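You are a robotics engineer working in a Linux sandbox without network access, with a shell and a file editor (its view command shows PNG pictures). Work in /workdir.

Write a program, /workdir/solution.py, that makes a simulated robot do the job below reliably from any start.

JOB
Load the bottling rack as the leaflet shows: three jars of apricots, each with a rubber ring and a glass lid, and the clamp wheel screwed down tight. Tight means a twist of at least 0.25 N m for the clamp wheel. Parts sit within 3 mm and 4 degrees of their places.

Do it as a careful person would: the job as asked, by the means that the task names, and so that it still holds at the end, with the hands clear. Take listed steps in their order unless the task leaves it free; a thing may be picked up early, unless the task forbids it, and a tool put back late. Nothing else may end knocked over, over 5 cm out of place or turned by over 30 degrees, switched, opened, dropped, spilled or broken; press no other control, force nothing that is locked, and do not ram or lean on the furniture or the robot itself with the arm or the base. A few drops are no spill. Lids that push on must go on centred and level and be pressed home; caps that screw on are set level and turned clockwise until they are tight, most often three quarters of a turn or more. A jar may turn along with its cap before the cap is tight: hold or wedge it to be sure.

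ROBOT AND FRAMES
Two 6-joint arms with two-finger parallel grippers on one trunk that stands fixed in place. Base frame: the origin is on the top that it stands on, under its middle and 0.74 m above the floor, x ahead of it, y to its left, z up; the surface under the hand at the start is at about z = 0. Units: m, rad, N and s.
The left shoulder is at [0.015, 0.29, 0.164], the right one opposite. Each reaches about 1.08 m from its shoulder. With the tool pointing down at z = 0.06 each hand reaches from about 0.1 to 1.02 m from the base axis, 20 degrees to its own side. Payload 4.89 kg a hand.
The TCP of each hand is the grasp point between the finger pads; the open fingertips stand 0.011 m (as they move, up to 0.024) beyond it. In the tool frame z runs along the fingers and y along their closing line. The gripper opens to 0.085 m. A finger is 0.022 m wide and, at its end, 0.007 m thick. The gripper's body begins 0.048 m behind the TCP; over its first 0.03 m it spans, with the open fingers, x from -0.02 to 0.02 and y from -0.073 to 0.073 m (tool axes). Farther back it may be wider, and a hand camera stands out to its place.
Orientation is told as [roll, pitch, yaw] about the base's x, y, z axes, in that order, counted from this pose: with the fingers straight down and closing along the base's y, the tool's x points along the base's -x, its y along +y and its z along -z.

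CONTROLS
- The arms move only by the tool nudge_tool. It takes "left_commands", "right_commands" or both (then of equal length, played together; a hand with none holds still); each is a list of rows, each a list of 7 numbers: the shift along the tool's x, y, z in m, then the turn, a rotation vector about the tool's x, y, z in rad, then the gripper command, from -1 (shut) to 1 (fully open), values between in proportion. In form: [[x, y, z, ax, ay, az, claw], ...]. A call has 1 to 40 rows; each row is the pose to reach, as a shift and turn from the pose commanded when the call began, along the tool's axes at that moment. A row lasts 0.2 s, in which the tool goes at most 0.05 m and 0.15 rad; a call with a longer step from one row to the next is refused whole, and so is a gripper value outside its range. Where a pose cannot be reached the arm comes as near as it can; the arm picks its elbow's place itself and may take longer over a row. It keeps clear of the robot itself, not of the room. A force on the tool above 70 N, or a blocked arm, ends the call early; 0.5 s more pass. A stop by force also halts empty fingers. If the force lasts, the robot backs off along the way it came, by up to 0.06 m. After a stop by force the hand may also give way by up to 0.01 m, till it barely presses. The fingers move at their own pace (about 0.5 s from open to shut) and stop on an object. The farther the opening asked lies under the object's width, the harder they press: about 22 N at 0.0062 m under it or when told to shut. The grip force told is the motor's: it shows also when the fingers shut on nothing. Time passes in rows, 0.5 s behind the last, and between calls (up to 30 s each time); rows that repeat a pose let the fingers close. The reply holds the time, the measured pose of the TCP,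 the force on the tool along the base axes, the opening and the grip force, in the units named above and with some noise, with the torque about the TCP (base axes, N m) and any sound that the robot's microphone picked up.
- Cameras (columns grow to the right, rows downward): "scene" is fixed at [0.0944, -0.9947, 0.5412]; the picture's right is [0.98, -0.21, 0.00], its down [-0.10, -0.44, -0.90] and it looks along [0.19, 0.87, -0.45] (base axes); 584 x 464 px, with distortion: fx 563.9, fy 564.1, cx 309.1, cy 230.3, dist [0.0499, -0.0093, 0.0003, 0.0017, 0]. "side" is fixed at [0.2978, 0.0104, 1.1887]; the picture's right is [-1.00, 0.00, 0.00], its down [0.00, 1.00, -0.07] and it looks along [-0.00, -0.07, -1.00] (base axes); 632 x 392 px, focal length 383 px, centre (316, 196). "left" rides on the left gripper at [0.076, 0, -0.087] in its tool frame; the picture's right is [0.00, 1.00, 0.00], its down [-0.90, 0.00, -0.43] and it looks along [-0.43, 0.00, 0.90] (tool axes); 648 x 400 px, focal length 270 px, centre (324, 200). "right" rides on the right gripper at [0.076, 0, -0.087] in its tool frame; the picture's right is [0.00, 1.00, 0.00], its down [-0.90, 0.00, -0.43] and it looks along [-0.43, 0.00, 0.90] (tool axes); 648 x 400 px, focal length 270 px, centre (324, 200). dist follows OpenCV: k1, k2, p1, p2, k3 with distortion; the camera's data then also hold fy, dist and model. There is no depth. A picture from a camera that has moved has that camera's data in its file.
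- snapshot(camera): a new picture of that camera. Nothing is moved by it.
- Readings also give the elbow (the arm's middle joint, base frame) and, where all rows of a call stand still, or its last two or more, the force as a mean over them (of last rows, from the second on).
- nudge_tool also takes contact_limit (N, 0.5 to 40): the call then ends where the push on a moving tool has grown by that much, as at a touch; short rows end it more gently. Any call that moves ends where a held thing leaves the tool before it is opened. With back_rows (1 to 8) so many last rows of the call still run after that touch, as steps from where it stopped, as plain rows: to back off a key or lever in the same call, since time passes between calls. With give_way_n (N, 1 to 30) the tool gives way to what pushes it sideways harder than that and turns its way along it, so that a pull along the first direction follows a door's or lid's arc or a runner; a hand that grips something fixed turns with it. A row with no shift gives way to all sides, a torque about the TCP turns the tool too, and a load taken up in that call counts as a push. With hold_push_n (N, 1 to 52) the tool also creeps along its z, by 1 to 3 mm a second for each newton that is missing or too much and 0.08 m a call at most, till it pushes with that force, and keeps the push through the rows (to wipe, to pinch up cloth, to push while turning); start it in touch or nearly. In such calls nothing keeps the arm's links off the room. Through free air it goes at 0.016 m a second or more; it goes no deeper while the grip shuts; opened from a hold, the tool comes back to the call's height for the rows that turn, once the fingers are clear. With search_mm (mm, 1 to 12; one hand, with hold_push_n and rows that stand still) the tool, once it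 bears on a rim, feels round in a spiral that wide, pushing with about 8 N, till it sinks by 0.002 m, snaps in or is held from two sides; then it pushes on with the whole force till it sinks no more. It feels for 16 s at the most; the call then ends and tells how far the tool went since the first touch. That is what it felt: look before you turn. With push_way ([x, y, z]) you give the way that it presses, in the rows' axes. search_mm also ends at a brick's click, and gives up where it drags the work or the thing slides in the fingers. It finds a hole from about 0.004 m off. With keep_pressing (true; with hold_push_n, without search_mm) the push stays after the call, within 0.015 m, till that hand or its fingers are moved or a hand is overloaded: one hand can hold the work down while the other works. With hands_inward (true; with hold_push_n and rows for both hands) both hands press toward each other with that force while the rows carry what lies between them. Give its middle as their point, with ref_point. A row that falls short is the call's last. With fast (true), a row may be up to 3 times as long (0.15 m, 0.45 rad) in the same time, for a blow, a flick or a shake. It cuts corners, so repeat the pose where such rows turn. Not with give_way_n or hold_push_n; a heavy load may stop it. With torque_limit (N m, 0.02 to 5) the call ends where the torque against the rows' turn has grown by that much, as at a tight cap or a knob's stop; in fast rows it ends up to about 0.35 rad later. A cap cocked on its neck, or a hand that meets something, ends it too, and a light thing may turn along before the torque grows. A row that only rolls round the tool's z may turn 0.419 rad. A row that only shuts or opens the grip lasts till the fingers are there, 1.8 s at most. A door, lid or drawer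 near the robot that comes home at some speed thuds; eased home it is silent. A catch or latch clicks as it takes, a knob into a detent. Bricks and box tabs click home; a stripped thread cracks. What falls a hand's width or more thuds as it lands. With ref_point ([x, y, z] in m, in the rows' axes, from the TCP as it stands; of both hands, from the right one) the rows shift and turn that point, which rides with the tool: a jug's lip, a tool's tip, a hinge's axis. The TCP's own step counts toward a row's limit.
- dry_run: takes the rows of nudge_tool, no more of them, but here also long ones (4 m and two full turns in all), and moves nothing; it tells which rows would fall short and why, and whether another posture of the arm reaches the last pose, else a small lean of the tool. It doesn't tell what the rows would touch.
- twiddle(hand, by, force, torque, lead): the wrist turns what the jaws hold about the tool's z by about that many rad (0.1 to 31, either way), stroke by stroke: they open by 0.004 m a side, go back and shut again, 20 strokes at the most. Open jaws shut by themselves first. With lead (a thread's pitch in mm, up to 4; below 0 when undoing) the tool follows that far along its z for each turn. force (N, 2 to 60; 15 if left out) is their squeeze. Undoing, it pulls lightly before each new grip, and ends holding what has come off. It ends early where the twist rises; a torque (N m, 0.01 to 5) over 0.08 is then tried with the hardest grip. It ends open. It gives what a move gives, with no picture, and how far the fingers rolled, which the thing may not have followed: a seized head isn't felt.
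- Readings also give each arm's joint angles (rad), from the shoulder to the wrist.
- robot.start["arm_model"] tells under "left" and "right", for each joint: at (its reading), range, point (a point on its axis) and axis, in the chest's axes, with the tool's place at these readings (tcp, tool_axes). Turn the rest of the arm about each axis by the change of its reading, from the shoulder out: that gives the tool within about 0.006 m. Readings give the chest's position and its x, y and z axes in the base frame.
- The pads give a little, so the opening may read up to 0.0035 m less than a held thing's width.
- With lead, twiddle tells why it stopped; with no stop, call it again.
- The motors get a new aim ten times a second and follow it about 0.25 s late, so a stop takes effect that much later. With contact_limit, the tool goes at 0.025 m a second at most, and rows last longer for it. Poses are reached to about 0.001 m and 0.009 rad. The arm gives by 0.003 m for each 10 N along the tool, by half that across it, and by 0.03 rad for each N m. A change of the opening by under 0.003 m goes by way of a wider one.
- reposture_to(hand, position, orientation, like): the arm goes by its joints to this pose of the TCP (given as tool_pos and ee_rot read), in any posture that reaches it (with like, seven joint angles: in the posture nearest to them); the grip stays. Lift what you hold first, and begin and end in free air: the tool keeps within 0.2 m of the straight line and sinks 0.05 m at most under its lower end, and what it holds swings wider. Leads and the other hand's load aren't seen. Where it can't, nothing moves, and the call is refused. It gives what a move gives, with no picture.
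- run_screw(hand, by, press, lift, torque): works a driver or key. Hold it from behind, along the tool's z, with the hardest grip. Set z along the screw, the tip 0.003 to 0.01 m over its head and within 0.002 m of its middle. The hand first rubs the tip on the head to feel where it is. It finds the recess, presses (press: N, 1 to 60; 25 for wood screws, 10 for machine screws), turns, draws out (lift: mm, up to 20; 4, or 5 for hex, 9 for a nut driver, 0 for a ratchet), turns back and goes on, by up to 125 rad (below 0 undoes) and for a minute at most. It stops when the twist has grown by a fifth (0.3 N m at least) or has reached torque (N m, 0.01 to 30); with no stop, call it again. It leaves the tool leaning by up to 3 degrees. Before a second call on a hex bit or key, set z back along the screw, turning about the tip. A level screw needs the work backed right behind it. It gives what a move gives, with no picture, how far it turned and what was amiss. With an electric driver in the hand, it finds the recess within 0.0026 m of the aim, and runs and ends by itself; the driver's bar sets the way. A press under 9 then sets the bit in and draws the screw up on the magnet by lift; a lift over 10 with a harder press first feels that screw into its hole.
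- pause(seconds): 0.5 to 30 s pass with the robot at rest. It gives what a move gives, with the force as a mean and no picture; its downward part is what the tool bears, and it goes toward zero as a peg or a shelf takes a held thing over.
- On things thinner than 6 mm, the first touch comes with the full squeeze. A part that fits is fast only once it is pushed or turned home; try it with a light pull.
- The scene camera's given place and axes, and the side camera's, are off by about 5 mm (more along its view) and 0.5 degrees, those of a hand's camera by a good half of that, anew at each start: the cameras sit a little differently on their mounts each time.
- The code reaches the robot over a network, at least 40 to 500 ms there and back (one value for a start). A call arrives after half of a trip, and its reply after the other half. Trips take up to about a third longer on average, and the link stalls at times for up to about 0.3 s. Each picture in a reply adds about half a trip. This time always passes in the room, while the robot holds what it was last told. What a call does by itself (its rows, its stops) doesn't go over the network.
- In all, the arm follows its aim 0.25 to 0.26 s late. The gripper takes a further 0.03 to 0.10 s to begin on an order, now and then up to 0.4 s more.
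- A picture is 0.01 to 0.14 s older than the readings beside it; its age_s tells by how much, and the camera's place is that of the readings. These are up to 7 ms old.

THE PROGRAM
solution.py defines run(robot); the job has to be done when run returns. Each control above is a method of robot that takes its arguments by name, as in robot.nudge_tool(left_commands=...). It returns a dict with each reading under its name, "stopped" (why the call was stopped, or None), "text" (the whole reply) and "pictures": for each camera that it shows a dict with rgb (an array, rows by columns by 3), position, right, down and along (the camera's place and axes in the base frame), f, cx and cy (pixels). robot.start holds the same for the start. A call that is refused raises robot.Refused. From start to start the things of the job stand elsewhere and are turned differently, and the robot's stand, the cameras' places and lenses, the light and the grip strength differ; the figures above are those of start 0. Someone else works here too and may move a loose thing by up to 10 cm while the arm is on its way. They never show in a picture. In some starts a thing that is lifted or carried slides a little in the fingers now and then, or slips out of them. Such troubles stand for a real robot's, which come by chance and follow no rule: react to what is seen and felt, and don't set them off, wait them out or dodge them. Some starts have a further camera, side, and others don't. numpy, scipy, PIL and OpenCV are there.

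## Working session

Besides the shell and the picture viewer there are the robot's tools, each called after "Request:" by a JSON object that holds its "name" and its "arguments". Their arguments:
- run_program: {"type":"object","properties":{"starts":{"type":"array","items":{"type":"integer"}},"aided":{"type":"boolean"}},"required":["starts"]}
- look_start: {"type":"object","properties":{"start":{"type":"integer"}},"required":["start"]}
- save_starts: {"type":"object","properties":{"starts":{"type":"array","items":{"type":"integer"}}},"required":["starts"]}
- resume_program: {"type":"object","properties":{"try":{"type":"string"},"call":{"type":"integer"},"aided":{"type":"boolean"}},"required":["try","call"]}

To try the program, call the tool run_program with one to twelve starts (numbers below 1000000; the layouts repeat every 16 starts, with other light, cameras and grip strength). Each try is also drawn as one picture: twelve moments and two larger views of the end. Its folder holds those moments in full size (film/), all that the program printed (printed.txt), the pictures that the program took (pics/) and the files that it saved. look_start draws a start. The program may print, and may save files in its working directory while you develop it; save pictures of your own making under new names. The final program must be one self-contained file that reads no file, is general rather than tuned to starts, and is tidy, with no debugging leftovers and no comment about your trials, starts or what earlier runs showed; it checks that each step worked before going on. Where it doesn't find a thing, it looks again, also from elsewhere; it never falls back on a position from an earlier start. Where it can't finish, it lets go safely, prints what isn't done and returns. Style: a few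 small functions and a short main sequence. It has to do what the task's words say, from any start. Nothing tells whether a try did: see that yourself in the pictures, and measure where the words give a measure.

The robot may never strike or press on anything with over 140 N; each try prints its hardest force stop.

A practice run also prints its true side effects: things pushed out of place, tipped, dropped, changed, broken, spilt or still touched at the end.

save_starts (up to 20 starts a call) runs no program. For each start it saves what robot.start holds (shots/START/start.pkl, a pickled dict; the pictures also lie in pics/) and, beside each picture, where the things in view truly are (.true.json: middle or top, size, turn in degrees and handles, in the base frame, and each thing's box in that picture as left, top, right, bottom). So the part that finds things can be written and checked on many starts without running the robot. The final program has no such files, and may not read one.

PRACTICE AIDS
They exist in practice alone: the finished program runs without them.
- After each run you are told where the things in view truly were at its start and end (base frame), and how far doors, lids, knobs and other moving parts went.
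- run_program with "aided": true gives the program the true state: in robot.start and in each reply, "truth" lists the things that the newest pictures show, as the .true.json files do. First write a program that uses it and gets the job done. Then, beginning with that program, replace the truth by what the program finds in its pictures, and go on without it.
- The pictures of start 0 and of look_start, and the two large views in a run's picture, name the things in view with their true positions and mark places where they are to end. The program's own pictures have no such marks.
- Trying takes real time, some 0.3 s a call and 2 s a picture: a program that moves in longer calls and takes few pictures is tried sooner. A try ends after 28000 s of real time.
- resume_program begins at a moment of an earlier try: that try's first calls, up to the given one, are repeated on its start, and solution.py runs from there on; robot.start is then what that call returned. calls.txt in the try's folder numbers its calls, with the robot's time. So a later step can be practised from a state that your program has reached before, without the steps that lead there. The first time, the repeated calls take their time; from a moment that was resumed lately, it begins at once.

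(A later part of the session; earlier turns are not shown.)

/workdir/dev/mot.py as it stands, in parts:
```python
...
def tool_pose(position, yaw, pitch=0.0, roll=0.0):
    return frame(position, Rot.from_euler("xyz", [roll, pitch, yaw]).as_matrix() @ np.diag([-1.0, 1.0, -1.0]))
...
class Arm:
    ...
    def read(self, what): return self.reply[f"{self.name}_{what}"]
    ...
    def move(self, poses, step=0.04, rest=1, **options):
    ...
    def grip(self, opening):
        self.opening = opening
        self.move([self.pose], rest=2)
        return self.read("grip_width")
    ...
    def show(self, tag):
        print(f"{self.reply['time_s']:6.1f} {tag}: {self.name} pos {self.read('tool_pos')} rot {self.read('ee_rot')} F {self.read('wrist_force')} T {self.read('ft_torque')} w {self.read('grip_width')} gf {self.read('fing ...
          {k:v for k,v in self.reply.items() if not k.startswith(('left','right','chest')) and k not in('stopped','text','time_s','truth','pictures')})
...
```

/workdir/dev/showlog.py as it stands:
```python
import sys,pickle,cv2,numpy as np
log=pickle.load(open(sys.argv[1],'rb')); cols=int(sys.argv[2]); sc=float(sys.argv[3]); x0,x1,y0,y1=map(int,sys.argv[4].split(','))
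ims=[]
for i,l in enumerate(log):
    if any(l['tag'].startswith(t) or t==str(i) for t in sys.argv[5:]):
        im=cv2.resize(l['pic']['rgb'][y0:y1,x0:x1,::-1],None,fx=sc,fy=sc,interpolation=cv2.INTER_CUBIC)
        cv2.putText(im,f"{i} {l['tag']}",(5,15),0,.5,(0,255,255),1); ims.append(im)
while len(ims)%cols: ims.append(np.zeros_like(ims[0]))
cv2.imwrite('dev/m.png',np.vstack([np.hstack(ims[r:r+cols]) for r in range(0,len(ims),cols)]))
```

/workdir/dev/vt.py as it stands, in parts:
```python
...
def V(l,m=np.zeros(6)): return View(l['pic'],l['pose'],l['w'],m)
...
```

View /workdir/dev/m.png

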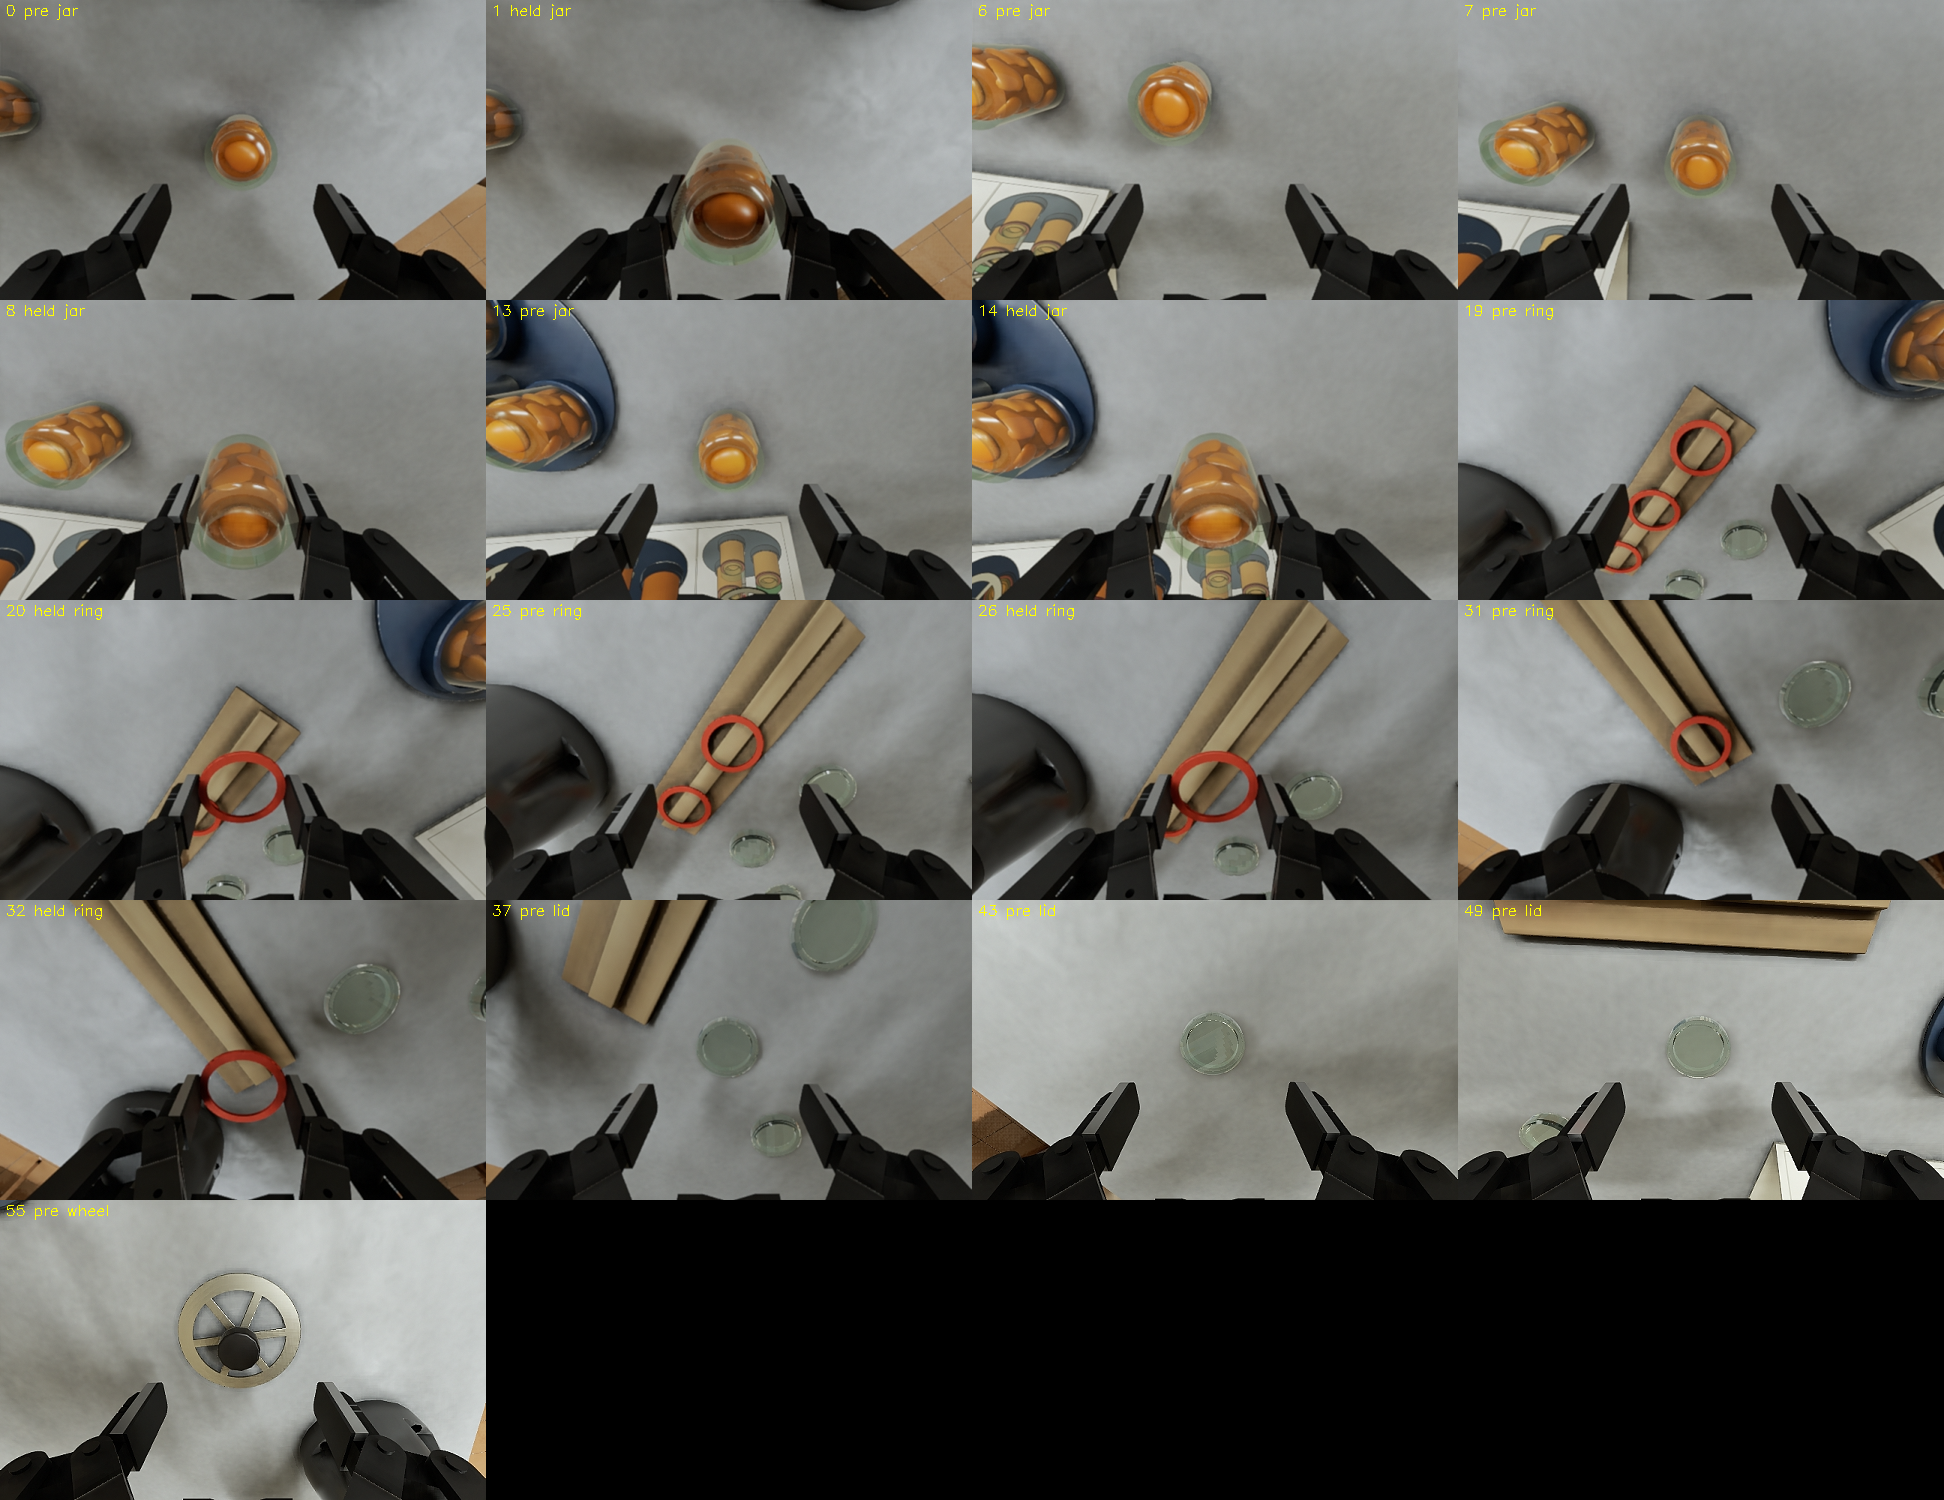

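View /workdir/dev/layouts.png

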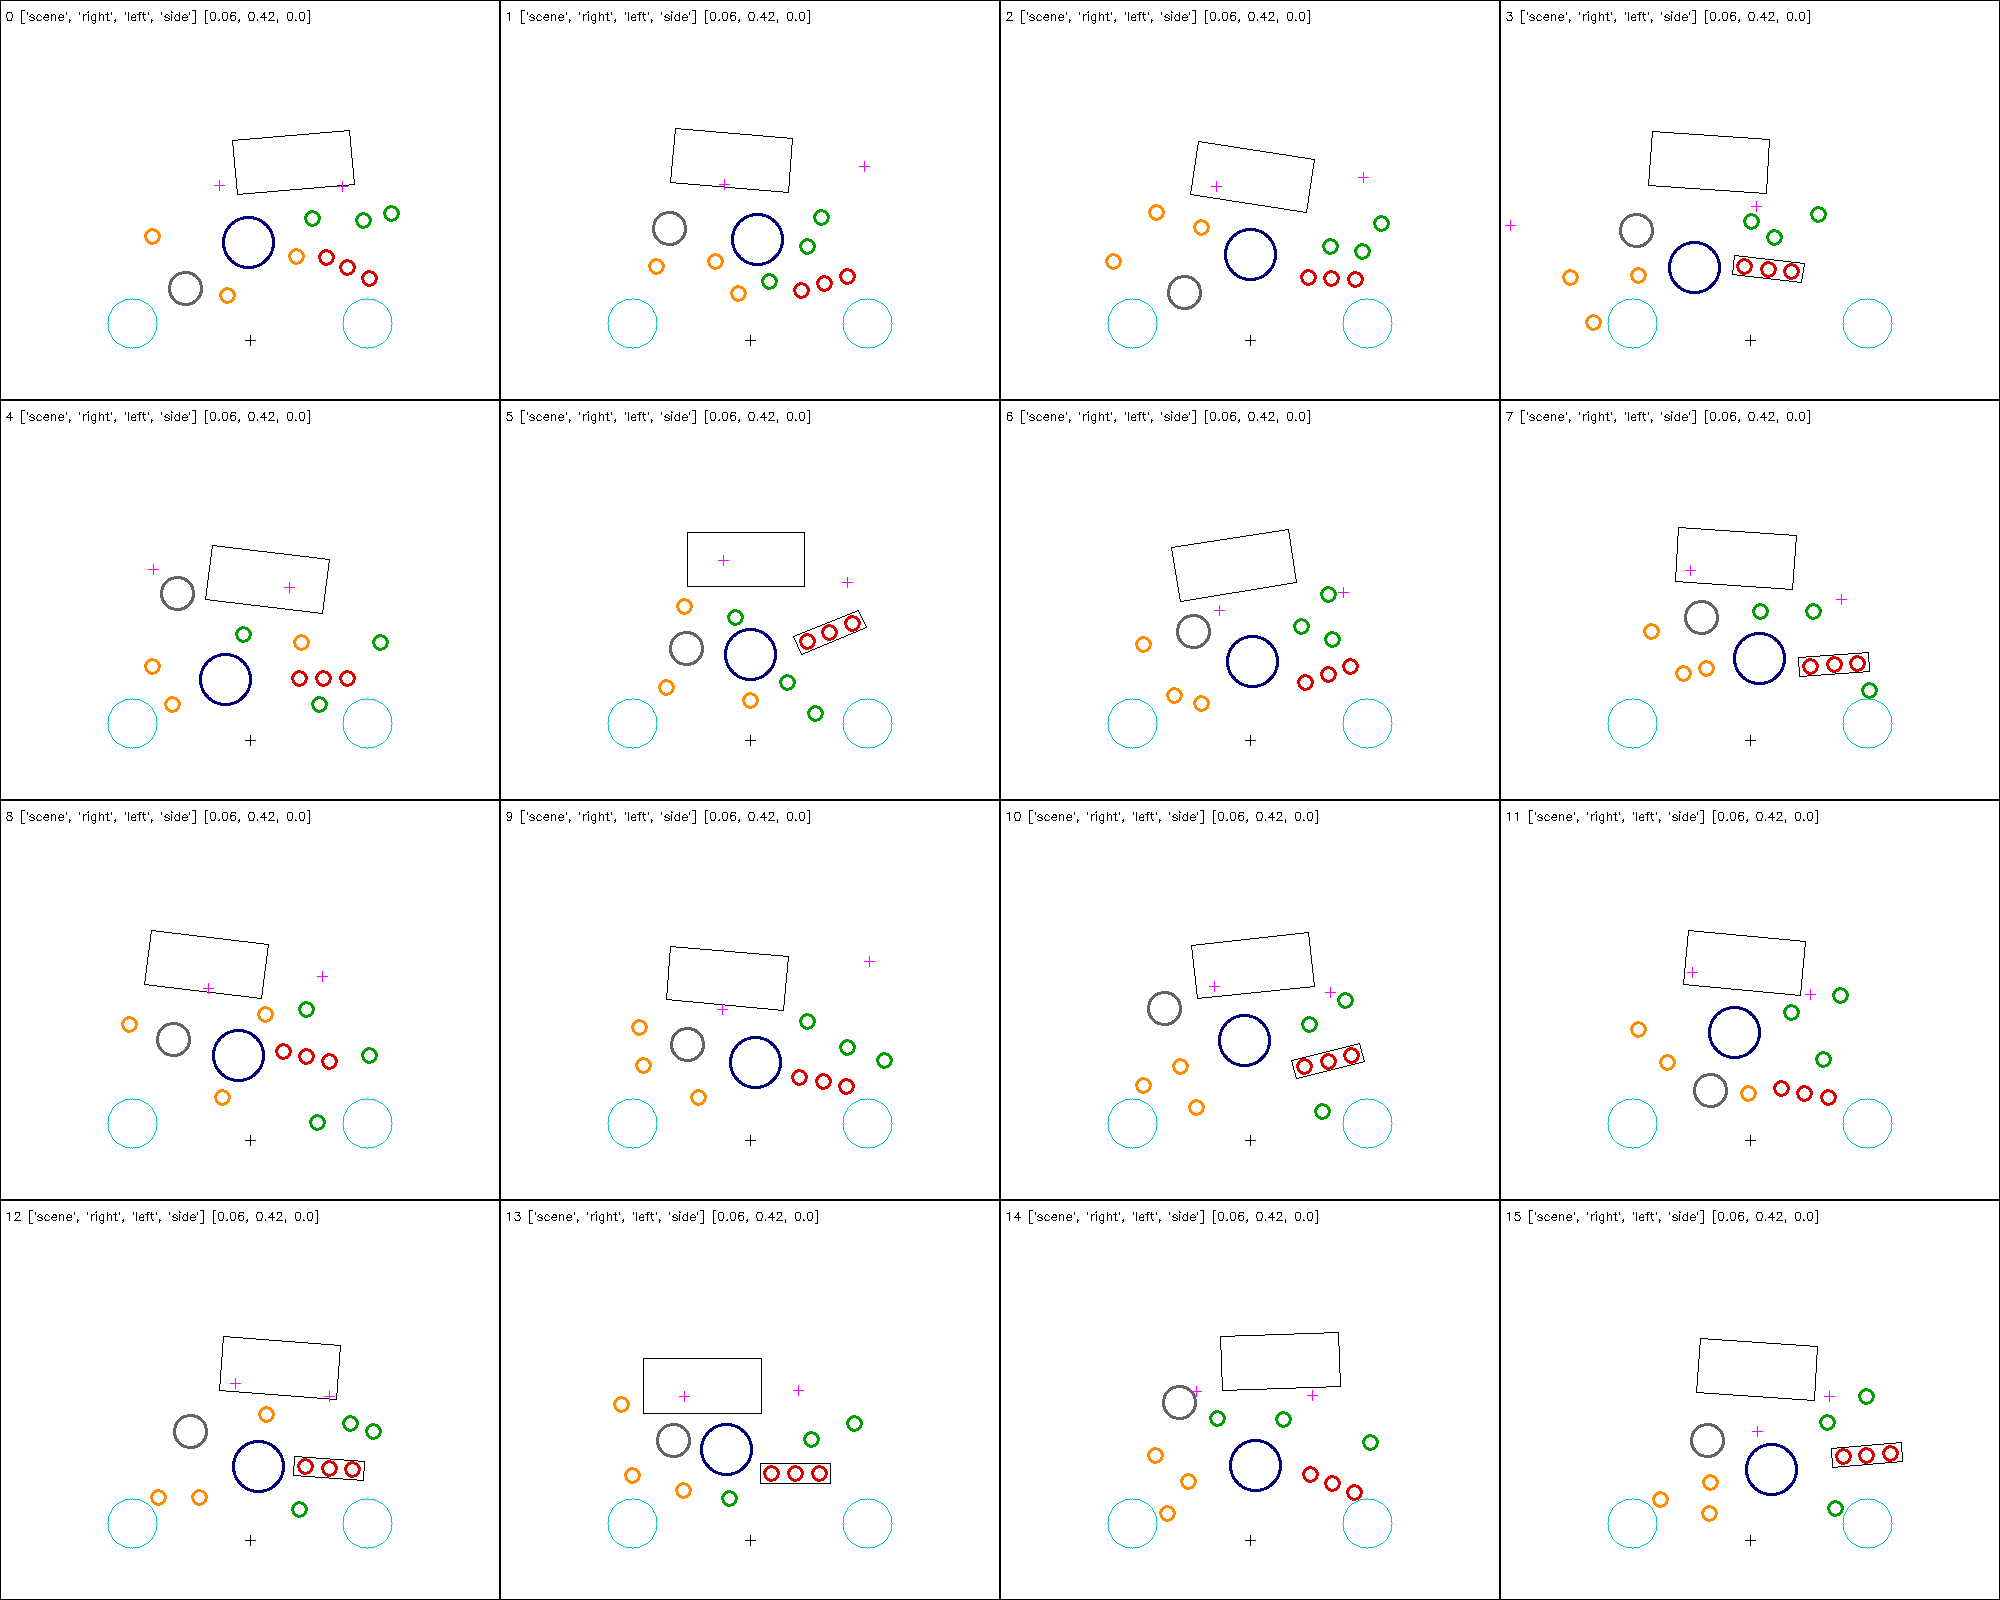

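```bash
cd /workdir && tail -12 runs/004_start2/calls.txt && ls runs/004_start2 && python dev/showlog.py runs/004_start2/log.pkl 4 0.75 0,648,0,400 2 3 5 15 16 18 33 34 35 36 50 51 52 53 54 56 57 58 59
```

```text
283 406.0 s nudge_tool
284 407.8 s nudge_tool
285 408.1 s snapshot
286 408.6 s dry_run
287 411.8 s nudge_tool
288 412.1 s snapshot
289 413.4 s nudge_tool
290 415.0 s nudge_tool
291 416.2 s nudge_tool
292 416.5 s snapshot
293 419.9 s nudge_tool
294 420.2 s snapshot
calls.txt
film
film.png
log.pkl
pics
printed.txt
solution.py
```

View /workdir/dev/m.png

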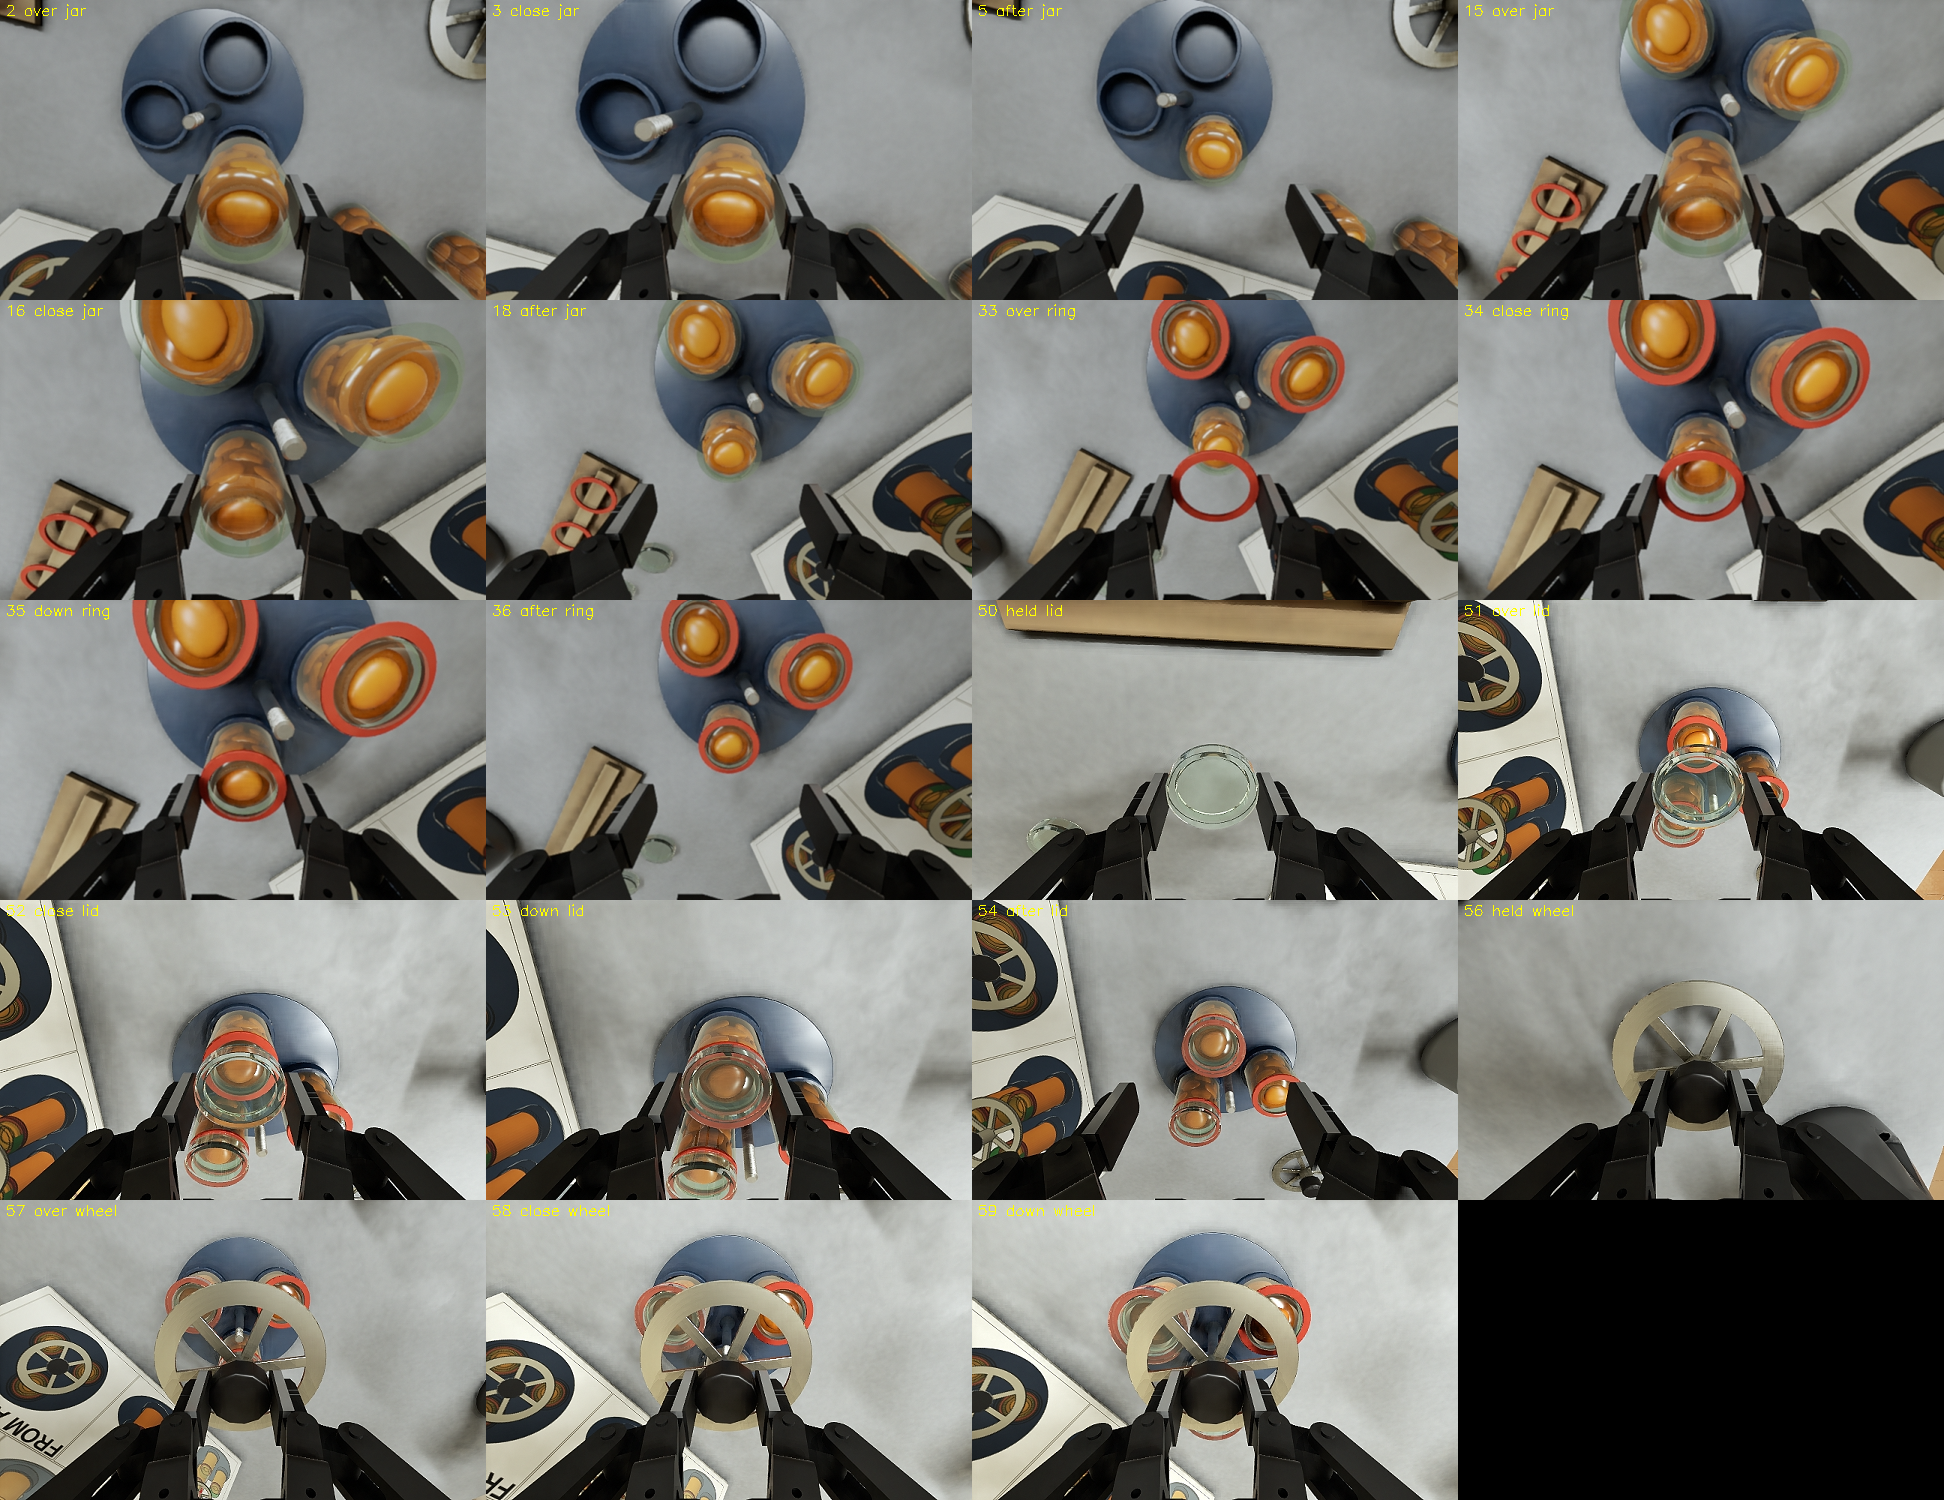

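```bash
cd /workdir && cat > dev/ex5.py <<'EOF'
def run(robot):
    s=robot.start
    print([k for k in s])
    def tru(A):
        t=robot.snapshot(camera=A.name)['truth']
        print('    ',[(x['name'][:5],x['centre'],x['yaw'],x['tilt']) for x in t if x['name'] in('clamp wheel','iron jar stand')])
    name=min(('left','right'),key=lambda h:s[h+'_grip_width'])
    class A0(Arm):
        def __init__(s2):
            s2.robot,s2.name,s2.reply=robot,name,s; s2.opening=0
    A=A0(); A.show('start'); tru(A)
    for k in range(8):
        A.reply=robot.twiddle(hand=name,by=3.14,force=20,torque=0.4,lead=2)
        A.show('tw'); print(A.reply['text'][:400] if k in(0,) else ''); tru(A)
EOF
cat dev/mot.py dev/ex5.py > solution.py
```

```text
(no output)
```

Request:
{"name": "resume_program", "arguments": {"try": "004_start2", "call": 294, "aided": true}}

```text
start 2: the program ran to its end; ended at 565 s after 17 calls; force stops 0; side effects: none; picture: runs/006_start2/film.png
truly, at the start (base frame, m): iron jar stand middle [0.304, -0.002, 0.05], turned -45.0 degrees; jar of apricots middle [0.281, 0.485, 0.034], turned -59.0 degrees; rubber ring middle [0.222, -0.207, 0.019], turned -93.0 degrees; glass lid middle [0.316, -0.402, 0.007], turned -129.0 degrees; jar of apricots middle [0.454, 0.333, 0.034], turned -151.0 degrees; rubber ring middle [0.218, -0.292, 0.019], turned -93.0 degrees; glass lid middle [0.416, -0.468, 0.007], turned 125.0 degrees; jar of apricots middle [0.402, 0.172, 0.034], turned -85.0 degrees; rubber ring middle [0.214, -0.377, 0.019], turned -93.0 degrees; glass lid middle [0.332, -0.287, 0.007], turned -131.0 degrees; clamp wheel middle [0.168, 0.234, 0.018], turned -127.0 degrees; leaflet middle [0.581, -0.009,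 0.133], turned -99.0 degrees
truly, at the end (base frame, m): iron jar stand middle [0.303, -0.004, 0.05], turned -46.0 degrees; jar of apricots middle [0.34, 0.033, 0.04], turned -90.0 degrees; rubber ring middle [0.339, 0.033, 0.068], turned -7.0 degrees; glass lid middle [0.34, 0.034, 0.076], turned -41.0 degrees; jar of apricots middle [0.253, 0.009, 0.04], turned 176.0 degrees; rubber ring middle [0.253, 0.01, 0.068], turned -68.0 degrees; glass lid middle [0.437, -0.449, 0.007], turned 114.0 degrees; jar of apricots middle [0.316, -0.053, 0.04], turned -121.0 degrees; rubber ring middle [0.316, -0.053, 0.068], turned -24.0 degrees; glass lid middle [0.315, -0.053, 0.076], turned -44.0 degrees; clamp wheel middle [0.303, -0.004, 0.101], turned -161.0 degrees; leaflet middle [0.581, -0.009, 0.133], turned -99.0 degrees; ring rest middle [0.218, -0.292, 0.009], turned -93.0 degrees
.0539 gf 0.1 stop None {'fingers rolled': 3.142, 'strokes': 3}
time_s: 437.8
left_tool_pos: [-0.2345, 0.6921, 0.3598]
left_ee_rot: [-0.005, -0.004, 2.737]
left_wrist_force: [-0.2, 0.2, -0.6]
left_mean force: [0.19, -0.09, 0.14]
left_ft_torque: [0.0, 0.01, 0.0]
left_grip_width: 0.0848
left_finger_force: 0.0
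left_joint angles: [-2.74, -0.272, 0.0, 1.772, 1.503, 1.566, -0.002]
left_elbow: [0.1663, 0.3805, 0.5736]
right_tool_pos: [0.3041, -0.0024, 0.1283]
right_e
     [('iron ', [0.304, -0.003, 0.05], -45.0, 0), ('clamp', [0.304, -0.003, 0.105], 22.0, 0)]
 455.8 tw: right pos [0.3039, -0.0024, 0.1282] rot [-0.007, -0.002, 0.778] F [0.4, 0.4, 0.4] T [0.0, -0.02, 0.0] w 0.0539 gf 0.0 stop None {'fingers rolled': 3.142, 'strokes': 3}

     [('iron ', [0.304, -0.003, 0.05], -45.0, 0), ('clamp', [0.304, -0.003, 0.105], -159.0, 0)]
 474.1 tw: right pos [0.3038, -0.0024, 0.1269] rot [-0.004, 0.004, 0.776] F [0.4, 0.1, 0.3] T [0.01, -0.01, 0.02] w 0.0539 gf 0.1 stop None {'fingers rolled': 3.142, 'strokes': 3}

     [('iron ', [0.304, -0.003, 0.05], -45.0, 0), ('clamp', [0.304, -0.003, 0.104], 21.0, 0)]
 492.1 tw: right pos [0.3033, -0.0032, 0.1262] rot [-0.016, -0.002, 0.778] F [0.0, 0.5, 0.6] T [-0.03, -0.03, 0.02] w 0.0539 gf 0.1 stop None {'fingers rolled': 3.142, 'strokes': 3}

     [('iron ', [0.304, -0.003, 0.05], -46.0, 0), ('clamp', [0.304, -0.003, 0.103], -159.0, 0)]
 510.1 tw: right pos [0.3031, -0.0035, 0.1257] rot [-0.019, -0.004, 0.778] F [-0.3, -0.2, 0.7] T [0.0, 0.01, -0.02] w 0.0539 gf 0.0 stop None {'fingers rolled': 3.142, 'strokes': 3}

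     [('iron ', [0.304, -0.003, 0.05], -46.0, 0), ('clamp', [0.304, -0.003, 0.103], 21.0, 0)]
 527.8 tw: right pos [0.3034, -0.0027, 0.1243] rot [-0.033, -0.009, 0.771] F [-0.1, 0.4, -0.4] T [-0.01, 0.0, 0.0] w 0.0539 gf 0.0 stop None {'fingers rolled': 3.142, 'strokes': 3}

     [('iron ', [0.304, -0.003, 0.05], -46.0, 0), ('clamp', [0.304, -0.003, 0.102], -160.0, 0)]
 546.3 tw: right pos [0.3026, -0.0032, 0.1238] rot [-0.033, -0.007, 0.768] F [0.8, 0.5, -0.4] T [-0.04, -0.01, -0.01] w 0.0539 gf 0.0 stop None {'fingers rolled': 3.142, 'strokes': 3}

     [('iron ', [0.303, -0.003, 0.05], -46.0, 0), ('clamp', [0.303, -0.003, 0.102], 19.0, 0)]
 564.1 tw: right pos [0.3026, -0.0038, 0.1235] rot [-0.045, -0.003, 0.768] F [0.1, 0.7, -0.3] T [-0.03, 0.0, 0.02] w 0.0539 gf 0.2 stop None {'fingers rolled': 3.142, 'strokes': 3}

     [('iron ', [0.303, -0.004, 0.05], -46.0, 0), ('clamp', [0.303, -0.004, 0.101], -161.0, 0)]
```

```bash
cd /workdir && tail -3 runs/006_start2/calls.txt; cat > dev/ex5.py <<'EOF'
def run(robot):
    s=robot.start
    def tru(A):
        t=robot.snapshot(camera=A.name)['truth']
        print('    ',[(x['name'][:5],x['centre'],x['yaw'],x['tilt']) for x in t if x['name'] in('clamp wheel','iron jar stand')])
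    name='right'
    class A0(Arm):
        def __init__(s2):
            s2.robot,s2.name,s2.reply=robot,name,s; s2.opening=0.054
    A=A0(); A.show('start'); tru(A)
    A.move([tool_pose([.303,-.004,.124],.768)])
    for k in range(3):
        A.reply=robot.twiddle(hand=name,by=3.14,force=20,torque=0.35,lead=1.25)
        A.show('tw'); print([l for l in A.reply['text'].split('\n') if not l.startswith(('left','right','chest'))]); tru(A)
        if A.reply['fingers rolled']<3: break
    A.move([tool_pose([.303,-.004,.124],.768)])
    A.grip(0); A.show('grip')
    for k in range(3):
        A.reply=robot.nudge_tool(right_commands=[[0,0,0,0,0,.03*i,-1] for i in range(1,11)],torque_limit=.35); A.show('turn'); tru(A)
        if A.reply['stopped']: break
    A.grip(.06); tru(A)
EOF
cat dev/mot.py dev/ex5.py > solution.py
```

```text
309 546.6 s snapshot
310 564.1 s twiddle
311 564.4 s snapshot
```

Request:
{"name": "resume_program", "arguments": {"try": "006_start2", "call": 311, "aided": true}}

```text
start 2: the program ran to its end; ended at 589 s after 10 calls; force stops 0; side effects: none; picture: runs/007_start2/film.png
truly, at the start (base frame, m): iron jar stand middle [0.304, -0.002, 0.05], turned -45.0 degrees; jar of apricots middle [0.281, 0.485, 0.034], turned -59.0 degrees; rubber ring middle [0.222, -0.207, 0.019], turned -93.0 degrees; glass lid middle [0.316, -0.402, 0.007], turned -129.0 degrees; jar of apricots middle [0.454, 0.333, 0.034], turned -151.0 degrees; rubber ring middle [0.218, -0.292, 0.019], turned -93.0 degrees; glass lid middle [0.416, -0.468, 0.007], turned 125.0 degrees; jar of apricots middle [0.402, 0.172, 0.034], turned -85.0 degrees; rubber ring middle [0.214, -0.377, 0.019], turned -93.0 degrees; glass lid middle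 [0.332, -0.287, 0.007], turned -131.0 degrees; clamp wheel middle [0.168, 0.234, 0.018], turned -127.0 degrees; leaflet middle [0.581, -0.009, 0.133], turned -99.0 degrees
truly, at the end (base frame, m): iron jar stand middle [0.303, -0.004, 0.05], turned -46.0 degrees; jar of apricots middle [0.34, 0.033, 0.04], turned -91.0 degrees; rubber ring middle [0.339, 0.033, 0.067], turned -8.0 degrees; glass lid middle [0.34, 0.034, 0.076], turned -41.0 degrees; jar of apricots middle [0.253, 0.009, 0.04], turned 176.0 degrees; rubber ring middle [0.252, 0.01, 0.068], turned -68.0 degrees; glass lid middle [0.437, -0.449, 0.007], turned 114.0 degrees; jar of apricots middle [0.315, -0.054, 0.04], turned -121.0 degrees; rubber ring middle [0.315, -0.053, 0.067], turned -24.0 degrees; glass lid middle [0.315, -0.053, 0.076], turned -44.0 degrees; clamp wheel middle [0.303, -0.004, 0.101], turned 168.0 degrees; leaflet middle [0.581, -0.009, 0.133], turned -99.0 degrees; ring rest middle [0.218, -0.292, 0.009], turned -93.0 degrees
int': [[0.06, 0.42, 0.0], [0.0173, 0.2888, 0.0], [0.0173, 0.2888, 0.0], [0.1193, 0.3934, 0.4201], [0.4921, 0.2722, 0.4188], [0.4528, 0.1514, 0.4188], [0.548, 0.1205, 0.3188]], 'axis': [[0.0, 0.0, -1.0], [0.3091, 0.951, 0.0], [0.0, 0.0, 0.0], [0.3091, 0.951, 0.0], [-0.3091, -0.951, 0.0], [0.951, -0.3091, 0.0003], [-0.0002, 0.0003, 1.0]], 'slides': [False, False, False, False, False, False, False], 'tcp': [0.548, 0.1204, 0.1768], 'tool_axes': [[-1.0, -0.0001, -0.0002], [-0.0002, 1.0, -0.0003], [0.0002, -0.0003, -1.0]]}, 'right': {'at': [-0.23178, 0.02688, 0.0, 1.56783, 1.59471, 1.5708, -0.23178], 'range': [[-2.96706, 2.96706], [-1.65806, 1.95477], [0.0, 0.0], [0.03491, 2.86234], [-1.15192, 4.76475], [-2.96706, 2.96706], [-3.05433, 3.05433]], 'point':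 [[0.06, -0.42, 0.0], [0.0917, -0.2857, 0.0], [0.0917, -0.2857, 0.0], [0.0727, -0.4158, 0.4249], [0.4541, -0.5058, 0.4155], [0.4833, -0.3822, 0.4155], [0.5806, -0.4052, 0.3155]], 'axis': [[0.0, 0.0, 1.0], [0.2296, 0.9733, 0.0], [0.0, 0.0, 0.0], [0.2296, 0.9733, 0.0], [-0.2296, -0.9733, 0.0], [-0.9733, 0.2296, 0.0], [0.0, 0.0, -1.0]], 'slides': [False, False, False, False, False, False, False], 'tcp': [0.5806, -0.4051, 0.1735], 'tool_axes': [[-1.0, 0.0, 0.0], [0.0, 1.0, 0.0], [0.0, 0.0, -1.0]]}}}
     [('iron ', [0.303, -0.004, 0.05], -46.0, 0), ('clamp', [0.303, -0.004, 0.101], -161.0, 0)]
 578.2 tw: right pos [0.303, -0.0037, 0.1241] rot [0.004, -0.002, 0.41] F [0.1, 0.3, 0.5] T [-0.02, 0.0, -0.01] w 0.0536 gf 0.1 stop the twist at the wrist rose to the torque asked for {'fingers rolled': 0.192, 'strokes': 2}
['time_s: 578.2', 'fingers rolled: 0.192', 'strokes: 2', 'stopped: the twist at the wrist rose to the torque asked for']
     [('iron ', [0.303, -0.004, 0.05], -46.0, 0), ('clamp', [0.303, -0.004, 0.101], 177.0, 0)]
 582.0 grip: right pos [0.3026, -0.0039, 0.124] rot [-0.002, 0.002, 0.77] F [-0.9, 0.7, 0.8] T [0.06, 0.14, -0.07] w 0.0354 gf 42.6 stop None {}
 586.1 turn: right pos [0.3025, -0.0038, 0.1238] rot [-0.006, 0.003, 0.578] F [-0.2, -0.9, -0.2] T [0.16, 0.06, -0.31] w 0.0354 gf 42.6 stop stopped in row 8 (right hand): the torque grew by the amount asked; the commanded pose is now the measured one {'stopped in row 8 (right hand)': 'the torque grew by the amount asked; the commanded pose is now the measured one'}
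     [('iron ', [0.303, -0.004, 0.05], -46.0, 0), ('clamp', [0.303, -0.004, 0.101], 168.0, 0)]
     [('iron ', [0.303, -0.004, 0.05], -46.0, 0), ('clamp', [0.303, -0.004, 0.101], 168.0, 0)]
```

```bash
cd /workdir && cat > dev/ex5.py <<'EOF'
def run(robot):
    s=robot.start
    def tru(A):
        t=robot.snapshot(camera=A.name)['truth']
        print('    ',[(x['name'][:5],x['centre'],x['yaw'],x['tilt']) for x in t if x['name'] in('clamp wheel','iron jar stand')])
    name='right'
    class A0(Arm):
        def __init__(s2):
            s2.robot,s2.name,s2.reply=robot,name,s; s2.opening=0.054
    A=A0()
    A.move([tool_pose([.303,-.004,.124],.768)])
    A.grip(0); A.show('grip')
    for k in range(16):
        A.reply=robot.nudge_tool(right_commands=[[0,0,0,0,0,.03*i,-1] for i in (1,2,3,3,3)]); A.show('turn')
        if k%2: tru(A)
        if abs(A.read('ft_torque')[2])>0.9 or 'crack' in A.reply['text']: break
    A.grip(.06); tru(A)
EOF
cat dev/mot.py dev/ex5.py > solution.py
```

```text
(no output)
```

Request:
{"name": "resume_program", "arguments": {"try": "006_start2", "call": 311, "aided": true}}

```text
start 2: the program ran to its end; ended at 604 s after 28 calls; force stops 0; side effects: none; picture: runs/008_start2/film.png
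truly, at the start (base frame, m): iron jar stand middle [0.304, -0.002, 0.05], turned -45.0 degrees; jar of apricots middle [0.281, 0.485, 0.034], turned -59.0 degrees; rubber ring middle [0.222, -0.207, 0.019], turned -93.0 degrees; glass lid middle [0.316, -0.402, 0.007], turned -129.0 degrees; jar of apricots middle [0.454, 0.333, 0.034], turned -151.0 degrees; rubber ring middle [0.218, -0.292, 0.019], turned -93.0 degrees; glass lid middle [0.416, -0.468, 0.007], turned 125.0 degrees; jar of apricots middle [0.402, 0.172, 0.034], turned -85.0 degrees; rubber ring middle [0.214, -0.377, 0.019], turned -93.0 degrees; glass lid middle [0.332, -0.287, 0.007], turned -131.0 degrees; clamp wheel middle [0.168, 0.234, 0.018], turned -127.0 degrees; leaflet middle [0.581, -0.009, 0.133], turned -99.0 degrees
truly, at the end (base frame, m): iron jar stand middle [0.303, -0.004, 0.05], turned -46.0 degrees; jar of apricots middle [0.34, 0.033, 0.04], turned -91.0 degrees; rubber ring middle [0.34, 0.032, 0.067], turned -9.0 degrees; glass lid middle [0.341, 0.033, 0.076], turned -43.0 degrees; jar of apricots middle [0.253, 0.01, 0.04], turned 176.0 degrees; rubber ring middle [0.253, 0.01, 0.068], turned -69.0 degrees; glass lid middle [0.437, -0.449, 0.007], turned 114.0 degrees; jar of apricots middle [0.315, -0.054, 0.04], turned -121.0 degrees; rubber ring middle [0.315, -0.054, 0.067], turned -25.0 degrees; glass lid middle [0.314, -0.054, 0.076], turned -46.0 degrees; clamp wheel middle [0.303, -0.004, 0.101], turned 161.0 degrees; leaflet middle [0.581, -0.009, 0.133], turned -99.0 degrees; ring rest middle [0.218, -0.292, 0.009], turned -93.0 degrees
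.303, -0.004, 0.05], -46.0, 0), ('clamp', [0.303, -0.004, 0.101], 179.0, 0)]
 577.3 turn: right pos [0.3033, -0.0034, 0.124] rot [-0.002, 0.0, 0.33] F [0.7, -0.8, 0.9] T [-0.12, 0.0, 0.41] w 0.0355 gf 42.0 stop None {}
 579.1 turn: right pos [0.3033, -0.0035, 0.124] rot [-0.004, 0.0, 0.243] F [-0.7, -0.2, -0.8] T [-0.01, 0.03, 0.54] w 0.0355 gf 42.8 stop None {}
     [('iron ', [0.303, -0.004, 0.05], -46.0, 0), ('clamp', [0.303, -0.004, 0.101], 169.0, 0)]
 581.4 turn: right pos [0.3032, -0.0035, 0.124] rot [-0.004, 0.0, 0.153] F [0.3, 1.1, -0.6] T [-0.01, -0.02, 0.59] w 0.0355 gf 42.0 stop None {}
 583.2 turn: right pos [0.3029, -0.0036, 0.1235] rot [0.0, -0.004, 0.066] F [3.2, -0.8, -0.7] T [0.04, -0.04, 0.5] w 0.0355 gf 42.4 stop None {}
     [('iron ', [0.303, -0.004, 0.05], -46.0, 0), ('clamp', [0.303, -0.004, 0.101], 162.0, 0)]
 586.2 turn: right pos [0.3026, -0.0035, 0.1232] rot [0.0, -0.004, -0.035] F [-0.3, -0.2, -1.1] T [-0.15, 0.06, 0.15] w 0.0362 gf 42.4 stop None {}
 588.0 turn: right pos [0.3023, -0.0034, 0.1233] rot [0.0, 0.0, -0.117] F [-2.9, -0.4, 0.0] T [0.02, -0.02, 0.43] w 0.0356 gf 42.3 stop None {}
     [('iron ', [0.303, -0.004, 0.05], -46.0, 0), ('clamp', [0.303, -0.004, 0.101], 162.0, 0)]
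 590.2 turn: right pos [0.3027, -0.0034, 0.1234] rot [0.0, 0.004, -0.199] F [-3.2, 0.4, -0.2] T [0.0, 0.09, 0.61] w 0.0356 gf 42.0 stop None {}
 592.0 turn: right pos [0.3031, -0.0035, 0.1233] rot [-0.002, -0.006, -0.298] F [0.1, 0.6, -0.4] T [-0.24, 0.08, 0.47] w 0.0359 gf 41.9 stop None {}
     [('iron ', [0.303, -0.004, 0.05], -46.0, 0), ('clamp', [0.303, -0.004, 0.101], 161.0, 0)]
 594.2 turn: right pos [0.3025, -0.0033, 0.1233] rot [-0.002, 0.002, -0.389] F [-0.5, 1.6, -2.2] T [0.04, 0.01, 0.39] w 0.0355 gf 41.8 stop None {}
 596.0 turn: right pos [0.3029, -0.0035, 0.1234] rot [0.002, 0.005, -0.478] F [-2.0, -0.4, -2.8] T [0.08, -0.02, 0.49] w 0.0355 gf 42.3 stop None {}
     [('iron ', [0.303, -0.004, 0.05], -46.0, 0), ('clamp', [0.303, -0.004, 0.101], 161.0, 0)]
 598.3 turn: right pos [0.3033, -0.0038, 0.1232] rot [0.007, -0.004, -0.562] F [-0.2, -1.8, 0.4] T [0.02, -0.03, 0.61] w 0.0355 gf 42.0 stop None {}
 600.1 turn: right pos [0.3035, -0.0038, 0.1229] rot [-0.002, -0.006, -0.661] F [-1.7, -4.0, 0.0] T [-0.14, 0.1, 0.42] w 0.0359 gf 42.1 stop None {}
     [('iron ', [0.303, -0.004, 0.05], -46.0, 0), ('clamp', [0.303, -0.004, 0.101], 161.0, 0)]
     [('iron ', [0.303, -0.004, 0.05], -46.0, 0), ('clamp', [0.303, -0.004, 0.101], 161.0, 0)]
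```

```bash
cd /workdir && cat > dev/t2.py <<'EOF'
exec(open('/workdir/dev/vt.py').read())
log=pickle.load(open('runs/004_start2/log.pkl','rb'))
ims=[]
for i,box in ((7,(240,130)),(14,(230,165)),(18,(240,130)),(15,(230,160)),(49,(230,110)),(50,(220,160))):
    l=log[i]; v=V(l); x,y=box; S=200
    c=lambda im: cv2.resize(im[y:y+S,x:x+S],None,fx=1.6,fy=1.6,interpolation=cv2.INTER_CUBIC)
    g=lambda a: cv2.cvtColor((np.clip(a,0,1)*255).astype(np.uint8),cv2.COLOR_GRAY2BGR)
    ims.append(np.vstack([c(l['pic']['rgb'][...,::-1]),c(g(v.warm/1.6+.15)),c(g(v.green*4+.4))]))
cv2.imwrite('dev/m.png',np.hstack(ims))
EOF
python dev/t2.py; grep -h "" runs/005_start3/printed.txt | head -5; python - <<'EOF'
import pickle
log=pickle.load(open('/workdir/runs/005_start3/log.pkl','rb'))
for l in log[:8]:
    print(l['tag'],l['pose'][:3,3].round(2),[(t['centre'],t['yaw']) for t in l['truth'] if 'stand' in t['name']])
EOF
```

```text
[0, 0, 0.01] [0.5 1.3 0.2] [ 0. -0. -0.] [0.372, -0.463, 0.0, 2.461, 2.0, 1.566, -0.169]
[0, 0, 0] [0.5 1.3 0.1] [-1. -0. -0.] [0.372, -0.464, 0.0, 2.461, 2.0, 1.566, -0.169]
[0, 0, 0] [0.5 1.3 0.1] [-1. -0. -0.] [0.372, -0.464, 0.0, 2.461, 2.0, 1.566, -0.169]
[0.0005, 0, 0] [0.  1.3 0.1] [-1. -0. -0.] [0.372, -0.464, 0.0, 2.461, 2.0, 1.566, -0.169]
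[0.0005, 0, 0] [0.4 0.8 0.3] [-1. -0. -0.] [0.374, -0.466, 0.0, 2.463, 2.0, 1.566, -0.169]
survey [0.45 0.1  0.34] [([0.259, 0.197, 0.05], 11.0)]
survey [0.26 0.08 0.34] [([0.259, 0.197, 0.05], 11.0)]
calib [0.25 0.18 0.14] [([0.35, 0.163, 0.05], 11.0)]
calib [0.35 0.14 0.24] [([0.35, 0.163, 0.05], 11.0)]
calib [0.22 0.22 0.15] [([0.35, 0.163, 0.05], 11.0)]
calib [0.27 0.21 0.14] [([0.35, 0.163, 0.05], 11.0)]
survey [0.48 0.45 0.34] [([0.35, 0.163, 0.05], 11.0)]
survey [0.34 0.45 0.34] [([0.35, 0.163, 0.05], 11.0)]
```

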